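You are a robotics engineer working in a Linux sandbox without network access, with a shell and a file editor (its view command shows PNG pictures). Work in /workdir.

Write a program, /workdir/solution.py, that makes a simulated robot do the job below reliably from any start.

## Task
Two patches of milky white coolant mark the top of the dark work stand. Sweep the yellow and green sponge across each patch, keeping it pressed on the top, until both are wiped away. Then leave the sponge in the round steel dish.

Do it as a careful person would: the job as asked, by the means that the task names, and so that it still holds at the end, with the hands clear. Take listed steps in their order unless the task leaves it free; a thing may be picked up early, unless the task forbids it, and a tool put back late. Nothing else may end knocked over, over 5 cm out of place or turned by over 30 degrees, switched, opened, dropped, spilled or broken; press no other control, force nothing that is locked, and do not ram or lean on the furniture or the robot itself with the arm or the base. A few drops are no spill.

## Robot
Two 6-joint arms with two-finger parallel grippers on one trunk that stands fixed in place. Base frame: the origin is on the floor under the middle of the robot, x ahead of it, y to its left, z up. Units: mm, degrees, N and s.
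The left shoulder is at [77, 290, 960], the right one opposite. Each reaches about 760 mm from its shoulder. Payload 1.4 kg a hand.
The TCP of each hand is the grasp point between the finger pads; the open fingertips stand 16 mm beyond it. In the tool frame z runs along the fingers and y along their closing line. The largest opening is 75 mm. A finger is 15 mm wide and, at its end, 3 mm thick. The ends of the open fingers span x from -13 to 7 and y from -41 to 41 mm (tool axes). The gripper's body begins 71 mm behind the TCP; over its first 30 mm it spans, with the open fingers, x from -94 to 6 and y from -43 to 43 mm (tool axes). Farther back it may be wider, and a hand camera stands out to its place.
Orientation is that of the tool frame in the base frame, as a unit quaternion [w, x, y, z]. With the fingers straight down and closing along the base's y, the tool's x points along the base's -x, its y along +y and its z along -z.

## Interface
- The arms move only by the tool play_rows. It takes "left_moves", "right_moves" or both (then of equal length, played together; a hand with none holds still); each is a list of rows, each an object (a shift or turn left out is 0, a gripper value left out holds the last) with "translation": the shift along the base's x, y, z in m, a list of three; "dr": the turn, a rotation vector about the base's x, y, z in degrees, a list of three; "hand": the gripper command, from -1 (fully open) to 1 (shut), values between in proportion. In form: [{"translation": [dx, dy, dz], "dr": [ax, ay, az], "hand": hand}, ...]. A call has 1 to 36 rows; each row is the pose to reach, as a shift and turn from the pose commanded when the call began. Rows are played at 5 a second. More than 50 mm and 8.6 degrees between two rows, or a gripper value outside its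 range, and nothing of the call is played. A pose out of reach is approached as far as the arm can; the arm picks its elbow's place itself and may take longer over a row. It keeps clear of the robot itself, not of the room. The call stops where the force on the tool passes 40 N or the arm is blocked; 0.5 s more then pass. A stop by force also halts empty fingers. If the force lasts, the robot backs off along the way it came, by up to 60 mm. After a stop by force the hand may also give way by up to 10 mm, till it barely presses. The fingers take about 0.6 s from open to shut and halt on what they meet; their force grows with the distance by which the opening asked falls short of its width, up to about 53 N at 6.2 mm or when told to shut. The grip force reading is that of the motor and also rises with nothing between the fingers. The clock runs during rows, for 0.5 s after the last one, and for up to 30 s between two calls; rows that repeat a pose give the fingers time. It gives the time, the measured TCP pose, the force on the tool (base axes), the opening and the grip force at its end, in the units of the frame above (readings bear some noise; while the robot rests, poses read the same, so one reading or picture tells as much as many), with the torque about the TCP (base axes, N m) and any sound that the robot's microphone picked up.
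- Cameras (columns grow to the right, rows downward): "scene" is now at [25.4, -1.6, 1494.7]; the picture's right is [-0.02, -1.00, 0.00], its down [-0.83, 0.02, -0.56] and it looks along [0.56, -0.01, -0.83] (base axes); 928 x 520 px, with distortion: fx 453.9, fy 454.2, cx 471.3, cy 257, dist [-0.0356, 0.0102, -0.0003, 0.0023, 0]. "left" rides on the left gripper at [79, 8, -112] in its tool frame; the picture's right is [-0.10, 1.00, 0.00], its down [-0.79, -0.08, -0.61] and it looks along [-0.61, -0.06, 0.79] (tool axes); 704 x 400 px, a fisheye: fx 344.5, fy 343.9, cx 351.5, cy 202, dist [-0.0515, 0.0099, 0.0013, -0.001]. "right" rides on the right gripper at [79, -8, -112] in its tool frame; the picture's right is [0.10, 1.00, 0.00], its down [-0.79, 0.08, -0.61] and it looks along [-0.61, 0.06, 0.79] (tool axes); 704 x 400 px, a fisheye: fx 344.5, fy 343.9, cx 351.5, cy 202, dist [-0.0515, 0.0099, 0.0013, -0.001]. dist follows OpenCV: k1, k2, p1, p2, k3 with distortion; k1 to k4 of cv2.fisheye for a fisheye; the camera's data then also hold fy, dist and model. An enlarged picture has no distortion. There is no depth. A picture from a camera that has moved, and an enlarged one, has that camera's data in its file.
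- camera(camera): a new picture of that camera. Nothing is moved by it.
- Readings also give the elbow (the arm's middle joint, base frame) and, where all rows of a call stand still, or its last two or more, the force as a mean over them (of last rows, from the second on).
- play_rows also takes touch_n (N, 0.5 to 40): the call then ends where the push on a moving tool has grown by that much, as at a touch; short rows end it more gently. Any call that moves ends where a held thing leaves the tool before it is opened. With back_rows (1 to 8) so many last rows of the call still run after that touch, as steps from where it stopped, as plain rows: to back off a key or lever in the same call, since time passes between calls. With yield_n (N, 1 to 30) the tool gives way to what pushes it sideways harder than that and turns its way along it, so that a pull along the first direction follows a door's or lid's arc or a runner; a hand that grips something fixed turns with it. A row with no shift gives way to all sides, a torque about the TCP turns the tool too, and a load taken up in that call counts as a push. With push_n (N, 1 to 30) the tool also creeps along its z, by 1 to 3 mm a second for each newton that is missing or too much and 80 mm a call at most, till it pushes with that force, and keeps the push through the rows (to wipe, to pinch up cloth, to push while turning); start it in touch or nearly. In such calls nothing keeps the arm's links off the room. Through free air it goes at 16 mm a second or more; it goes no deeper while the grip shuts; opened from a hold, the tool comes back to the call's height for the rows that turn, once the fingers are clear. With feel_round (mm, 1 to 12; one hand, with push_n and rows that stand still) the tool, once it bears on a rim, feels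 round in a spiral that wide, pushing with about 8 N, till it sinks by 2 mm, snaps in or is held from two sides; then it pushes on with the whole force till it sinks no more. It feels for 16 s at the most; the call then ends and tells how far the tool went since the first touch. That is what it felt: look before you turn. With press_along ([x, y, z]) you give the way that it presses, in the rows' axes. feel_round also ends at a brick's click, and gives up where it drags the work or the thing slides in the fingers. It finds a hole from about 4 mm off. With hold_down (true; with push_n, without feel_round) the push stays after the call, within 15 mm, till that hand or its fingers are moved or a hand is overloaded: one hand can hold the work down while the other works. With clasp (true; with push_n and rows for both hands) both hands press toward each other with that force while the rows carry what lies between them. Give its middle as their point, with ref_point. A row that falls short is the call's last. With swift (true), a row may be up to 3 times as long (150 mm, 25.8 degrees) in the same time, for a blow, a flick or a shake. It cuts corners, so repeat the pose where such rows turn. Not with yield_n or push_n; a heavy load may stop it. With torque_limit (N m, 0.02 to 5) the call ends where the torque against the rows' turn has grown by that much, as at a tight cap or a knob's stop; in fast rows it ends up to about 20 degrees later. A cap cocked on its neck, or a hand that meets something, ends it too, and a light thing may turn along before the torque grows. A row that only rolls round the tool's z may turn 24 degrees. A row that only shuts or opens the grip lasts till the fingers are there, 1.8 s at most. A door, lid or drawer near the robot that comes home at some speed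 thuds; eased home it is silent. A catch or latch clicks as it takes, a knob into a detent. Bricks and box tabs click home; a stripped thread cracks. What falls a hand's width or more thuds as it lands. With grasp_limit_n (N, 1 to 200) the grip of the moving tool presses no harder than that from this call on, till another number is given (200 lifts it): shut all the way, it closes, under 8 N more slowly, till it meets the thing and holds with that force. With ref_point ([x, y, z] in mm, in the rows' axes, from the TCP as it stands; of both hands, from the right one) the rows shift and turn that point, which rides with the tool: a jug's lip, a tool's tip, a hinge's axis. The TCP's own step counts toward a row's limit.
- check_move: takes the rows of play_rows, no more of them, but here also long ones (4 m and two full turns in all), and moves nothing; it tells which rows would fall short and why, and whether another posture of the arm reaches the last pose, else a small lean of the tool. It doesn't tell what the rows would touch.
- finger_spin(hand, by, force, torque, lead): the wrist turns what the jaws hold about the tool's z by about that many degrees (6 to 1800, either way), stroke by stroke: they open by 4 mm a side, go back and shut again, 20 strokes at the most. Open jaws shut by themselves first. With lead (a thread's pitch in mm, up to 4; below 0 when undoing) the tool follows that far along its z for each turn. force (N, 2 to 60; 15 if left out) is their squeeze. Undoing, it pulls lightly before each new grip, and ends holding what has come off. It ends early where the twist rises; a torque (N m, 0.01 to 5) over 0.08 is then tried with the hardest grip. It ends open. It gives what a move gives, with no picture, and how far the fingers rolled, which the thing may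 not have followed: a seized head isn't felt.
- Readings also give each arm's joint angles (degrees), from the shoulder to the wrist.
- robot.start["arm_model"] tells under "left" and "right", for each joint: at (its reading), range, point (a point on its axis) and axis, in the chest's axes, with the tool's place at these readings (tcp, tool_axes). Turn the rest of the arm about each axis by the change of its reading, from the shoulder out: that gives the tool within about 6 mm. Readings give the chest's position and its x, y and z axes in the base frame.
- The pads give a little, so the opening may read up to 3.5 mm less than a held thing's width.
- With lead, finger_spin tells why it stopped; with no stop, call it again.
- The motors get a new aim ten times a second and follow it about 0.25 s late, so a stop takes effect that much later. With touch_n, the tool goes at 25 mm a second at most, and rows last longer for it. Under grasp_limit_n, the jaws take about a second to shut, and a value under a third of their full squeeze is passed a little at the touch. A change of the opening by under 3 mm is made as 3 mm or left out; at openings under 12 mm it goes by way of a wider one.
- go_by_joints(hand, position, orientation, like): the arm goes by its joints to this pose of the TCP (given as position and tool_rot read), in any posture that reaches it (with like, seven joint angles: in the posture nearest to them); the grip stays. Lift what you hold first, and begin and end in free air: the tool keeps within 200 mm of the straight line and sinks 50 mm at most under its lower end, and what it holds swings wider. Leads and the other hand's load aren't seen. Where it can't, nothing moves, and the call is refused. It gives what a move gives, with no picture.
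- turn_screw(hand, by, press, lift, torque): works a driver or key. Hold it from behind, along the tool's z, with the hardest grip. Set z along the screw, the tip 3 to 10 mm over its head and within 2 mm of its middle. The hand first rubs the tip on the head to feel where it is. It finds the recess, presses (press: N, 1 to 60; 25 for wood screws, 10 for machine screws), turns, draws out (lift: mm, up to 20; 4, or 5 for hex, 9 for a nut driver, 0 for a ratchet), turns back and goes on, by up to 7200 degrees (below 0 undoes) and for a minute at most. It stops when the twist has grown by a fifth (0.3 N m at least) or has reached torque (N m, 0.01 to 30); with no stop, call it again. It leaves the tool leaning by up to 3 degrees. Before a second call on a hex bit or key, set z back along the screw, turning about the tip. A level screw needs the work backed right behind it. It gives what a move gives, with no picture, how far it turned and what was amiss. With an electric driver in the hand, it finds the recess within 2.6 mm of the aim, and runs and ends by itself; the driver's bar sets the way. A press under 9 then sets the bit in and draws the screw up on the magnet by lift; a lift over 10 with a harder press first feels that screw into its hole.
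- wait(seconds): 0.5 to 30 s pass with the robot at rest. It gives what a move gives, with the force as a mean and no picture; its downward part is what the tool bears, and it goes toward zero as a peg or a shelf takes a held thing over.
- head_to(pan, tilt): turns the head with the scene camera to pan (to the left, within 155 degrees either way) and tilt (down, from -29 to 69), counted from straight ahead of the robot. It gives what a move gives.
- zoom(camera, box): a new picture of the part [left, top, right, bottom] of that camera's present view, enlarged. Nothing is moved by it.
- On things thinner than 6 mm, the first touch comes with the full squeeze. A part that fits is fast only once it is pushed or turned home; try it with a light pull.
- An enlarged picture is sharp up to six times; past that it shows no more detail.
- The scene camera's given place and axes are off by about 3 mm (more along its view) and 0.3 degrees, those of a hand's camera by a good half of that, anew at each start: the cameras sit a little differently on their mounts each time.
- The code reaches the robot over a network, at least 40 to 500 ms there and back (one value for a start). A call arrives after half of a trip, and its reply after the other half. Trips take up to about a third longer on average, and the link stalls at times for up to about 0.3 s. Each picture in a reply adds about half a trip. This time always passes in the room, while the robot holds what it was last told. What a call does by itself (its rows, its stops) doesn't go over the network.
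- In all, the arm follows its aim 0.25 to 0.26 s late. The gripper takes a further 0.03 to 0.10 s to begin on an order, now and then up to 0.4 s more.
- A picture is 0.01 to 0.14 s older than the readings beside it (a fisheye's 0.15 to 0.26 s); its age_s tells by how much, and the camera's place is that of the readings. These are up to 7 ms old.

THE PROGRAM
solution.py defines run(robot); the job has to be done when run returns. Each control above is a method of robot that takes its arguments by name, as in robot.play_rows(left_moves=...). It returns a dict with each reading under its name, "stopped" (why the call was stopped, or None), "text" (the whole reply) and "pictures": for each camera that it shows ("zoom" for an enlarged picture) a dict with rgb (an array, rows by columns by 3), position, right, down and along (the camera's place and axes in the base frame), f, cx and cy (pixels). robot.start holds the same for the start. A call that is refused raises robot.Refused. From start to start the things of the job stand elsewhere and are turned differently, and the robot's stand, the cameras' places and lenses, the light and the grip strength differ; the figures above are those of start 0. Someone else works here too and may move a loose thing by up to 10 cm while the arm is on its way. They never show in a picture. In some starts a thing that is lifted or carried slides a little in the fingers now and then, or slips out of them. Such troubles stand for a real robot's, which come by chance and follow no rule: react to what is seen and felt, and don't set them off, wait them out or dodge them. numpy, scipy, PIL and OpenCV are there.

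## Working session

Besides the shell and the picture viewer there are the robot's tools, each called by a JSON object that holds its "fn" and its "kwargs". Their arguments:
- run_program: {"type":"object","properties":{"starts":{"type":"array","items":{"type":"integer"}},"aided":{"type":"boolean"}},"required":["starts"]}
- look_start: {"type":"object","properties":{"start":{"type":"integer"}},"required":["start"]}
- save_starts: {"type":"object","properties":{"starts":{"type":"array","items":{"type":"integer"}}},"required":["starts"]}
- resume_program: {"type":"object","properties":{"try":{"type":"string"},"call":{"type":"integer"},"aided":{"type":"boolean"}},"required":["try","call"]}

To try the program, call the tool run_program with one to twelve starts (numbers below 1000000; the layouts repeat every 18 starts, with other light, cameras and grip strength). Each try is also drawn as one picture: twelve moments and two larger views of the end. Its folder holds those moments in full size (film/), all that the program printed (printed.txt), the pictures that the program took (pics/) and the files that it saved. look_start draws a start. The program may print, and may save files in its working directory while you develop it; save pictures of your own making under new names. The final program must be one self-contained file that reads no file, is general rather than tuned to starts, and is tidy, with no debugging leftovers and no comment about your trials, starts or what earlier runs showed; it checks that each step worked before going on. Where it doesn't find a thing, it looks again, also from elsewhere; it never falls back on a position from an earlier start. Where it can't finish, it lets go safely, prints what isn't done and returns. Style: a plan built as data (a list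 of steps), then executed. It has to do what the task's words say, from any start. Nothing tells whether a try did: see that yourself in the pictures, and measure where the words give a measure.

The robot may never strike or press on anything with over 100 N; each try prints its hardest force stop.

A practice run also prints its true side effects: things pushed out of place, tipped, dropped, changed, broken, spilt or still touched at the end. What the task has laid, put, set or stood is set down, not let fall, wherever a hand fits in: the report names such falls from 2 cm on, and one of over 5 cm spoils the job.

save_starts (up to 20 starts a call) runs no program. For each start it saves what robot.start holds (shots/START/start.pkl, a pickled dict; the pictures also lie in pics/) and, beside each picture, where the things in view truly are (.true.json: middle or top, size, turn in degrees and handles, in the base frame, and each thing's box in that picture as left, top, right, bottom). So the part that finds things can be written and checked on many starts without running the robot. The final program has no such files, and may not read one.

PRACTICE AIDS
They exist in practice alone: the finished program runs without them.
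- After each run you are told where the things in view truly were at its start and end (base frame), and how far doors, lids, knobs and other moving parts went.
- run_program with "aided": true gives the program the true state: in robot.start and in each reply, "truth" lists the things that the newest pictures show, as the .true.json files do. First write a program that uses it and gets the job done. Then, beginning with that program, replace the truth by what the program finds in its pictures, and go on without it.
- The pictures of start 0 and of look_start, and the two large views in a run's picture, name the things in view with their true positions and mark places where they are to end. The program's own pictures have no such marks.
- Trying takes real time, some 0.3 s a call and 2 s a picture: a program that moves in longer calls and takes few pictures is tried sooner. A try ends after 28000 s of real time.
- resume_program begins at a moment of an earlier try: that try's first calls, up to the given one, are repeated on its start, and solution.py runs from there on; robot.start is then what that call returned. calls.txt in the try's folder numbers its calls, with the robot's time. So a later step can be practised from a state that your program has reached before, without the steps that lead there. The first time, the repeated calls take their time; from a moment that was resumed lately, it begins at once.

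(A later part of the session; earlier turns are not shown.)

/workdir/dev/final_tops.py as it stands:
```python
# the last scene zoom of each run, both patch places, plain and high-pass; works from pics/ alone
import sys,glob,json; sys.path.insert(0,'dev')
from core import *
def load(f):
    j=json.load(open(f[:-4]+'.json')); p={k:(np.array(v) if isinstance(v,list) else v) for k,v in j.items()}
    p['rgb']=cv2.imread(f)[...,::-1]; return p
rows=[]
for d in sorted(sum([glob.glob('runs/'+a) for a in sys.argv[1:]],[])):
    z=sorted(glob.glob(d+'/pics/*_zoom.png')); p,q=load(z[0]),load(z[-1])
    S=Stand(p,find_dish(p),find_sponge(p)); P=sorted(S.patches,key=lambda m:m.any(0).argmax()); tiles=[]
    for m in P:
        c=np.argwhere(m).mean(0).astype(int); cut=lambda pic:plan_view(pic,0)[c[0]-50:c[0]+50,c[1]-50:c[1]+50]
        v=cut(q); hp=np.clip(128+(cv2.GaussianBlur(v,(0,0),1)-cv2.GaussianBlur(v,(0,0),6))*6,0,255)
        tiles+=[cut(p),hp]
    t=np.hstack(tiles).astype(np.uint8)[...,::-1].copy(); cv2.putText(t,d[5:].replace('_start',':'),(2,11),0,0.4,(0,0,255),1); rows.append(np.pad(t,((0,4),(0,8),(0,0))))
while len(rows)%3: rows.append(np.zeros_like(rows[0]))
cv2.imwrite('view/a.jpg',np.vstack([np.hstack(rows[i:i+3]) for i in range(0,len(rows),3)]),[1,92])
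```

{"fn": "run_program", "kwargs": {"starts": [68,69,70,71,72,73,74,75,76,77,78,79]}}

```text
start 68: the program ran to its end; ended at 280 s after 204 calls; force stops 0; side effects: none; picture: runs/026_start68/film.png
truly, at the start (base frame, mm): sponge middle [563.0, -67.0, 736.0]; steel parts dish middle [378.0, 192.0, 741.0], turned 79.0 degrees; stepped steel shaft middle [600.0, -228.0, 762.0], turned 120.0 degrees; cast angle bracket middle [619.0, 151.0, 742.0], turned -69.0 degrees; hex key middle [665.0, -140.0, 722.0], turned -80.0 degrees; cast angle bracket middle [621.0, 51.0, 742.0], turned -108.0 degrees; stepped steel shaft middle [715.0, -225.0, 762.0], turned -90.0 degrees
truly, at the end (base frame, mm): sponge middle [393.0, 111.0, 750.0]; steel parts dish middle [389.0, 115.0, 741.0], turned 79.0 degrees; low pedestal fan rotor middle [186.0, 621.0, 900.0], turned to 0.0 degrees (shut 0.0, open 360.0); stepped steel shaft middle [600.0, -228.0, 762.0], turned 120.0 degrees
truly, parts that move: low pedestal fan rotor turns from 0 (shut) to 360 (open) degrees: 0 at the start, 0 to 0 on the way, 0 at the end
Done: both patches are wiped away and the sponge lies in the dish.

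start 69: the program ran to its end; ended at 308 s after 187 calls; force stops 0; side effects: none; picture: runs/026_start69/film.png
truly, at the start (base frame, mm): sponge middle [532.0, -87.0, 736.0]; steel parts dish middle [362.0, 161.0, 741.0], turned -109.0 degrees; cast angle bracket middle [569.0, 151.0, 742.0], turned -69.0 degrees; cast angle bracket middle [571.0, 51.0, 742.0], turned -108.0 degrees; stepped steel shaft middle [550.0, -228.0, 762.0], turned 120.0 degrees; hex key middle [615.0, -140.0, 722.0], turned -80.0 degrees; turned pulley middle [655.0, 110.0, 733.0], turned 0.0 degrees; round aluminium billet middle [660.0, 200.0, 740.0], turned 30.0 degrees; round aluminium billet middle [655.0, 20.0, 740.0], turned -30.0 degrees; dark work stand middle [475.0, 0.0, 360.0], turned -90.0 degrees; stepped steel shaft middle [665.0, -225.0, 762.0], turned -90.0 degrees; stepped steel shaft middle [665.0, -60.0, 762.0], turned -60.0 degrees
truly, at the end (base frame, mm): sponge middle [363.0, 154.0, 750.0]; steel parts dish middle [362.0, 161.0, 741.0], turned -109.0 degrees; low pedestal fan rotor middle [136.0, 621.0, 900.0], turned to 0.0 degrees (shut 0.0, open 360.0); stepped steel shaft middle [550.0, -228.0, 762.0], turned 120.0 degrees; cast angle bracket middle [569.0, 151.0, 742.0], turned -69.0 degrees
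truly, parts that move: low pedestal fan rotor turns from 0 (shut) to 360 (open) degrees: 0 at the start, 0 to 0 on the way, 0 at the end
Done: both patches are wiped away and the sponge lies in the dish.

start 70: the program ran to its end; ended at 316 s after 183 calls; force stops 0; side effects: none; picture: runs/026_start70/film.png
truly, at the start (base frame, mm): sponge middle [566.0, -104.0, 736.0]; steel parts dish middle [400.0, 102.0, 741.0], turned 170.0 degrees; stepped steel shaft middle [600.0, -278.0, 762.0], turned 120.0 degrees; hex key middle [665.0, -190.0, 722.0], turned -80.0 degrees; cast angle bracket middle [619.0, 101.0, 742.0], turned -69.0 degrees; cast angle bracket middle [621.0, 1.0, 742.0], turned -108.0 degrees; dark work stand middle [525.0, -50.0, 360.0], turned -90.0 degrees; stepped steel shaft middle [715.0, -275.0, 762.0], turned -90.0 degrees; stepped steel shaft middle [715.0, -110.0, 762.0], turned -60.0 degrees
truly, at the end (base frame, mm): sponge middle [403.0, 95.0, 750.0]; steel parts dish middle [400.0, 102.0, 741.0], turned 170.0 degrees; low pedestal fan rotor middle [186.0, 571.0, 900.0], turned to 0.0 degrees (shut 0.0, open 360.0); stepped steel shaft middle [600.0, -278.0, 762.0], turned 120.0 degrees
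truly, parts that move: low pedestal fan rotor turns from 0 (shut) to 360 (open) degrees: 0 at the start, 0 to 0 on the way, 0 at the end
Done: both patches are wiped away and the sponge lies in the dish.

start 71: the program ran to its end; ended at 189 s after 120 calls; force stops 0; side effects: none; picture: runs/026_start71/film.png
truly, at the start (base frame, mm): sponge middle [472.0, -42.0, 736.0]; steel parts dish middle [368.0, 124.0, 741.0], turned 173.0 degrees; stepped steel shaft middle [550.0, -278.0, 762.0], turned 120.0 degrees; cast angle bracket middle [569.0, 101.0, 742.0], turned -69.0 degrees; hex key middle [615.0, -190.0, 722.0], turned -80.0 degrees; cast angle bracket middle [571.0, 1.0, 742.0], turned -108.0 degrees; stepped steel shaft middle [665.0, -110.0, 762.0], turned -60.0 degrees; stepped steel shaft middle [665.0, -275.0, 762.0], turned -90.0 degrees; round aluminium billet middle [655.0, -30.0, 740.0], turned -30.0 degrees; dark work stand middle [475.0, -50.0, 360.0], turned -90.0 degrees; turned pulley middle [655.0, 60.0, 733.0], turned 0.0 degrees; round aluminium billet middle [660.0, 150.0, 740.0], turned 30.0 degrees
truly, at the end (base frame, mm): sponge middle [365.0, 121.0, 750.0]; steel parts dish middle [368.0, 124.0, 741.0], turned 173.0 degrees; low pedestal fan rotor middle [136.0, 571.0, 900.0], turned to 0.0 degrees (shut 0.0, open 360.0); stepped steel shaft middle [550.0, -278.0, 762.0], turned 120.0 degrees
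truly, parts that move: low pedestal fan rotor turns from 0 (shut) to 360 (open) degrees: 0 at the start, 0 to 0 on the way, 0 at the end
Done: both patches are wiped away and the sponge lies in the dish.

start 72: the program ran to its end; ended at 324 s after 227 calls; force stops 0; side effects: none; picture: runs/026_start72/film.png
truly, at the start (base frame, mm): sponge middle [568.0, -64.0, 736.0]; steel parts dish middle [442.0, 139.0, 741.0], turned -174.0 degrees; cast angle bracket middle [669.0, 151.0, 742.0], turned -69.0 degrees; cast angle bracket middle [671.0, 51.0, 742.0], turned -108.0 degrees; stepped steel shaft middle [650.0, -228.0, 762.0], turned 120.0 degrees
truly, at the end (base frame, mm): sponge middle [505.0, 177.0, 750.0]; steel parts dish middle [497.0, 175.0, 741.0], turned -174.0 degrees; low pedestal fan rotor middle [236.0, 621.0, 900.0], turned to 0.0 degrees (shut 0.0, open 360.0)
truly, parts that move: low pedestal fan rotor turns from 0 (shut) to 360 (open) degrees: 0 at the start, 0 to 0 on the way, 0 at the end
Done: both patches are wiped away and the sponge lies in the dish.

start 73: the program ran to its end; ended at 282 s after 216 calls; force stops 0; side effects: none; picture: runs/026_start73/film.png
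truly, at the start (base frame, mm): sponge middle [573.0, -130.0, 736.0]; steel parts dish middle [468.0, 204.0, 741.0], turned 5.0 degrees; stepped steel shaft middle [600.0, -228.0, 762.0], turned 120.0 degrees; cast angle bracket middle [619.0, 151.0, 742.0], turned -69.0 degrees; cast angle bracket middle [621.0, 51.0, 742.0], turned -108.0 degrees
truly, at the end (base frame, mm): sponge middle [473.0, 203.0, 750.0]; steel parts dish middle [468.0, 204.0, 741.0], turned 5.0 degrees; low pedestal fan rotor middle [186.0, 621.0, 900.0], turned to 0.0 degrees (shut 0.0, open 360.0); stepped steel shaft middle [600.0, -228.0, 762.0], turned 120.0 degrees
truly, parts that move: low pedestal fan rotor turns from 0 (shut) to 360 (open) degrees: 0 at the start, 0 to 0 on the way, 0 at the end
Done: both patches are wiped away and the sponge lies in the dish.

start 74: the program ran to its end; ended at 234 s after 186 calls; force stops 0; side effects: none; picture: runs/026_start74/film.png
truly, at the start (base frame, mm): sponge middle [511.0, -129.0, 736.0]; steel parts dish middle [428.0, 165.0, 741.0], turned -109.0 degrees; cast angle bracket middle [569.0, 151.0, 742.0], turned -69.0 degrees; cast angle bracket middle [571.0, 51.0, 742.0], turned -108.0 degrees; stepped steel shaft middle [550.0, -228.0, 762.0], turned 120.0 degrees; round aluminium billet middle [660.0, 200.0, 740.0], turned 30.0 degrees; turned pulley middle [655.0, 110.0, 733.0], turned 0.0 degrees; hex key middle [615.0, -140.0, 722.0], turned -80.0 degrees; round aluminium billet middle [655.0, 20.0, 740.0], turned -30.0 degrees; dark work stand middle [475.0, 0.0, 360.0], turned -90.0 degrees; stepped steel shaft middle [665.0, -225.0, 762.0], turned -90.0 degrees; stepped steel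 shaft middle [665.0, -60.0, 762.0], turned -60.0 degrees
truly, at the end (base frame, mm): sponge middle [432.0, 164.0, 750.0]; steel parts dish middle [428.0, 165.0, 741.0], turned -109.0 degrees; low pedestal fan rotor middle [136.0, 621.0, 900.0], turned to 0.0 degrees (shut 0.0, open 360.0); stepped steel shaft middle [550.0, -228.0, 762.0], turned 120.0 degrees; cast angle bracket middle [569.0, 151.0, 742.0], turned -69.0 degrees
truly, parts that move: low pedestal fan rotor turns from 0 (shut) to 360 (open) degrees: 0 at the start, 0 to 0 on the way, 0 at the end
Done: both patches are wiped away and the sponge lies in the dish.

start 75: the program ran to its end; ended at 322 s after 225 calls; force stops 0; side effects: none; picture: runs/026_start75/film.png
truly, at the start (base frame, mm): sponge middle [542.0, -72.0, 736.0]; steel parts dish middle [464.0, 178.0, 741.0], turned -124.0 degrees; cast angle bracket middle [619.0, 151.0, 742.0], turned -69.0 degrees; cast angle bracket middle [621.0, 51.0, 742.0], turned -108.0 degrees; turned pulley middle [705.0, 110.0, 733.0], turned 0.0 degrees; round aluminium billet middle [710.0, 200.0, 740.0], turned 30.0 degrees; dark work stand middle [525.0, 0.0, 360.0], turned -90.0 degrees; stepped steel shaft middle [600.0, -228.0, 762.0], turned 120.0 degrees; round aluminium billet middle [705.0, 20.0, 740.0], turned -30.0 degrees; stepped steel shaft middle [715.0, -60.0, 762.0], turned -60.0 degrees
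truly, at the end (base frame, mm): sponge middle [466.0, 172.0, 750.0]; steel parts dish middle [464.0, 178.0, 741.0], turned -124.0 degrees; low pedestal fan rotor middle [186.0, 621.0, 900.0], turned to 0.0 degrees (shut 0.0, open 360.0); stepped steel shaft middle [600.0, -228.0, 762.0], turned 120.0 degrees
truly, parts that move: low pedestal fan rotor turns from 0 (shut) to 360 (open) degrees: 0 at the start, 0 to 0 on the way, 0 at the end
Done: both patches are wiped away and the sponge lies in the dish.

start 76: the program ran to its end; ended at 337 s after 245 calls; force stops 0; side effects: none; picture: runs/026_start76/film.png
truly, at the start (base frame, mm): sponge middle [618.0, -48.0, 736.0]; steel parts dish middle [438.0, 152.0, 741.0], turned -11.0 degrees; cast angle bracket middle [669.0, 151.0, 742.0], turned -69.0 degrees; cast angle bracket middle [671.0, 51.0, 742.0], turned -108.0 degrees; stepped steel shaft middle [650.0, -228.0, 762.0], turned 120.0 degrees; dark work stand middle [575.0, 0.0, 360.0], turned -90.0 degrees; turned pulley middle [755.0, 110.0, 733.0], turned 0.0 degrees; round aluminium billet middle [760.0, 200.0, 740.0], turned 30.0 degrees
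truly, at the end (base frame, mm): sponge middle [442.0, 146.0, 750.0]; steel parts dish middle [438.0, 152.0, 741.0], turned -11.0 degrees; low pedestal fan rotor middle [236.0, 621.0, 900.0], turned to 0.0 degrees (shut 0.0, open 360.0)
truly, parts that move: low pedestal fan rotor turns from 0 (shut) to 360 (open) degrees: 0 at the start, 0 to 0 on the way, 0 at the end
Done: both patches are wiped away and the sponge lies in the dish.

start 77: the program ran to its end; ended at 181 s after 132 calls; force stops 0; side effects: none; picture: runs/026_start77/film.png
truly, at the start (base frame, mm): sponge middle [475.0, -3.0, 736.0]; steel parts dish middle [322.0, 158.0, 741.0], turned 67.0 degrees; stepped steel shaft middle [550.0, -228.0, 762.0], turned 120.0 degrees; cast angle bracket middle [569.0, 151.0, 742.0], turned -69.0 degrees; cast angle bracket middle [571.0, 51.0, 742.0], turned -108.0 degrees; hex key middle [615.0, -140.0, 722.0], turned -80.0 degrees; stepped steel shaft middle [665.0, -60.0, 762.0], turned -60.0 degrees; round aluminium billet middle [660.0, 200.0, 740.0], turned 30.0 degrees; turned pulley middle [655.0, 110.0, 733.0], turned 0.0 degrees; stepped steel shaft middle [665.0, -225.0, 762.0], turned -90.0 degrees; dark work stand middle [475.0, 0.0, 360.0], turned -90.0 degrees; round aluminium billet middle [655.0, 20.0, 740.0], turned -30.0 degrees
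truly, at the end (base frame, mm): sponge middle [326.0, 165.0, 750.0]; steel parts dish middle [322.0, 158.0, 741.0], turned 67.0 degrees; low pedestal fan rotor middle [136.0, 621.0, 900.0], turned to 0.0 degrees (shut 0.0, open 360.0); stepped steel shaft middle [550.0, -228.0, 762.0], turned 120.0 degrees; cast angle bracket middle [569.0, 151.0, 742.0], turned -69.0 degrees
truly, parts that move: low pedestal fan rotor turns from 0 (shut) to 360 (open) degrees: 0 at the start, 0 to 0 on the way, 0 at the end
Done: both patches are wiped away and the sponge lies in the dish.

start 78: the program ran to its end; ended at 285 s after 207 calls; force stops 0; side effects: none; picture: runs/026_start78/film.png
truly, at the start (base frame, mm): sponge middle [515.0, -31.0, 736.0]; steel parts dish middle [414.0, 200.0, 741.0], turned -166.0 degrees; cast angle bracket middle [569.0, 201.0, 742.0], turned -69.0 degrees; cast angle bracket middle [571.0, 101.0, 742.0], turned -108.0 degrees; round aluminium billet middle [660.0, 250.0, 740.0], turned 30.0 degrees; turned pulley middle [655.0, 160.0, 733.0], turned 0.0 degrees; round aluminium billet middle [655.0, 70.0, 740.0], turned -30.0 degrees; dark work stand middle [475.0, 50.0, 360.0], turned -90.0 degrees; stepped steel shaft middle [665.0, -10.0, 762.0], turned -60.0 degrees
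truly, at the end (base frame, mm): sponge middle [417.0, 194.0, 750.0]; steel parts dish middle [414.0, 200.0, 741.0], turned -166.0 degrees; stepped steel shaft middle [550.0, -178.0, 762.0], turned 120.0 degrees; low pedestal fan rotor middle [136.0, 671.0, 900.0], turned to 0.0 degrees (shut 0.0, open 360.0); cast angle bracket middle [569.0, 201.0, 742.0], turned -69.0 degrees
truly, parts that move: low pedestal fan rotor turns from 0 (shut) to 360 (open) degrees: 0 at the start, 0 to 0 on the way, 0 at the end
Done: both patches are wiped away and the sponge lies in the dish.

start 79: the program ran to its end; ended at 304 s after 217 calls; force stops 0; side effects: none; picture: runs/026_start79/film.png
truly, at the start (base frame, mm): sponge middle [558.0, -28.0, 736.0]; steel parts dish middle [426.0, 194.0, 741.0], turned 176.0 degrees; stepped steel shaft middle [600.0, -178.0, 762.0], turned 120.0 degrees; hex key middle [665.0, -90.0, 722.0], turned -80.0 degrees; cast angle bracket middle [619.0, 201.0, 742.0], turned -69.0 degrees; cast angle bracket middle [621.0, 101.0, 742.0], turned -108.0 degrees
truly, at the end (base frame, mm): sponge middle [430.0, 186.0, 750.0]; steel parts dish middle [426.0, 194.0, 741.0], turned 176.0 degrees; low pedestal fan rotor middle [186.0, 671.0, 900.0], turned to 0.0 degrees (shut 0.0, open 360.0); stepped steel shaft middle [600.0, -178.0, 762.0], turned 120.0 degrees
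truly, parts that move: low pedestal fan rotor turns from 0 (shut) to 360 (open) degrees: 0 at the start, 0 to 0 on the way, 0 at the end
Done: both patches are wiped away and the sponge lies in the dish.
```

```bash
cd /workdir && python3 dev/final_tops.py '026_*'; grep -c "" runs/026_*/printed.txt | tr '\n' ' '; echo; head -5 runs/026_start70/calls.txt | cut -c1-160; grep -il "left the tool\|thud\|blocked" runs/026_*/calls.txt
```

```text
runs/026_start68/printed.txt:1 runs/026_start69/printed.txt:1 runs/026_start70/printed.txt:1 runs/026_start71/printed.txt:1 runs/026_start72/printed.txt:1 runs/026_start73/printed.txt:1 runs/026_start74/printed.txt:1 runs/026_start75/printed.txt:1 runs/026_start76/printed.txt:1 runs/026_start77/printed.txt:1 runs/026_start78/printed.txt:1 runs/026_start79/printed.txt:1 
1 2.2 s play_rows
2 4.0 s play_rows
3 5.5 s head_to
4 6.0 s camera
5 6.6 s zoom
```

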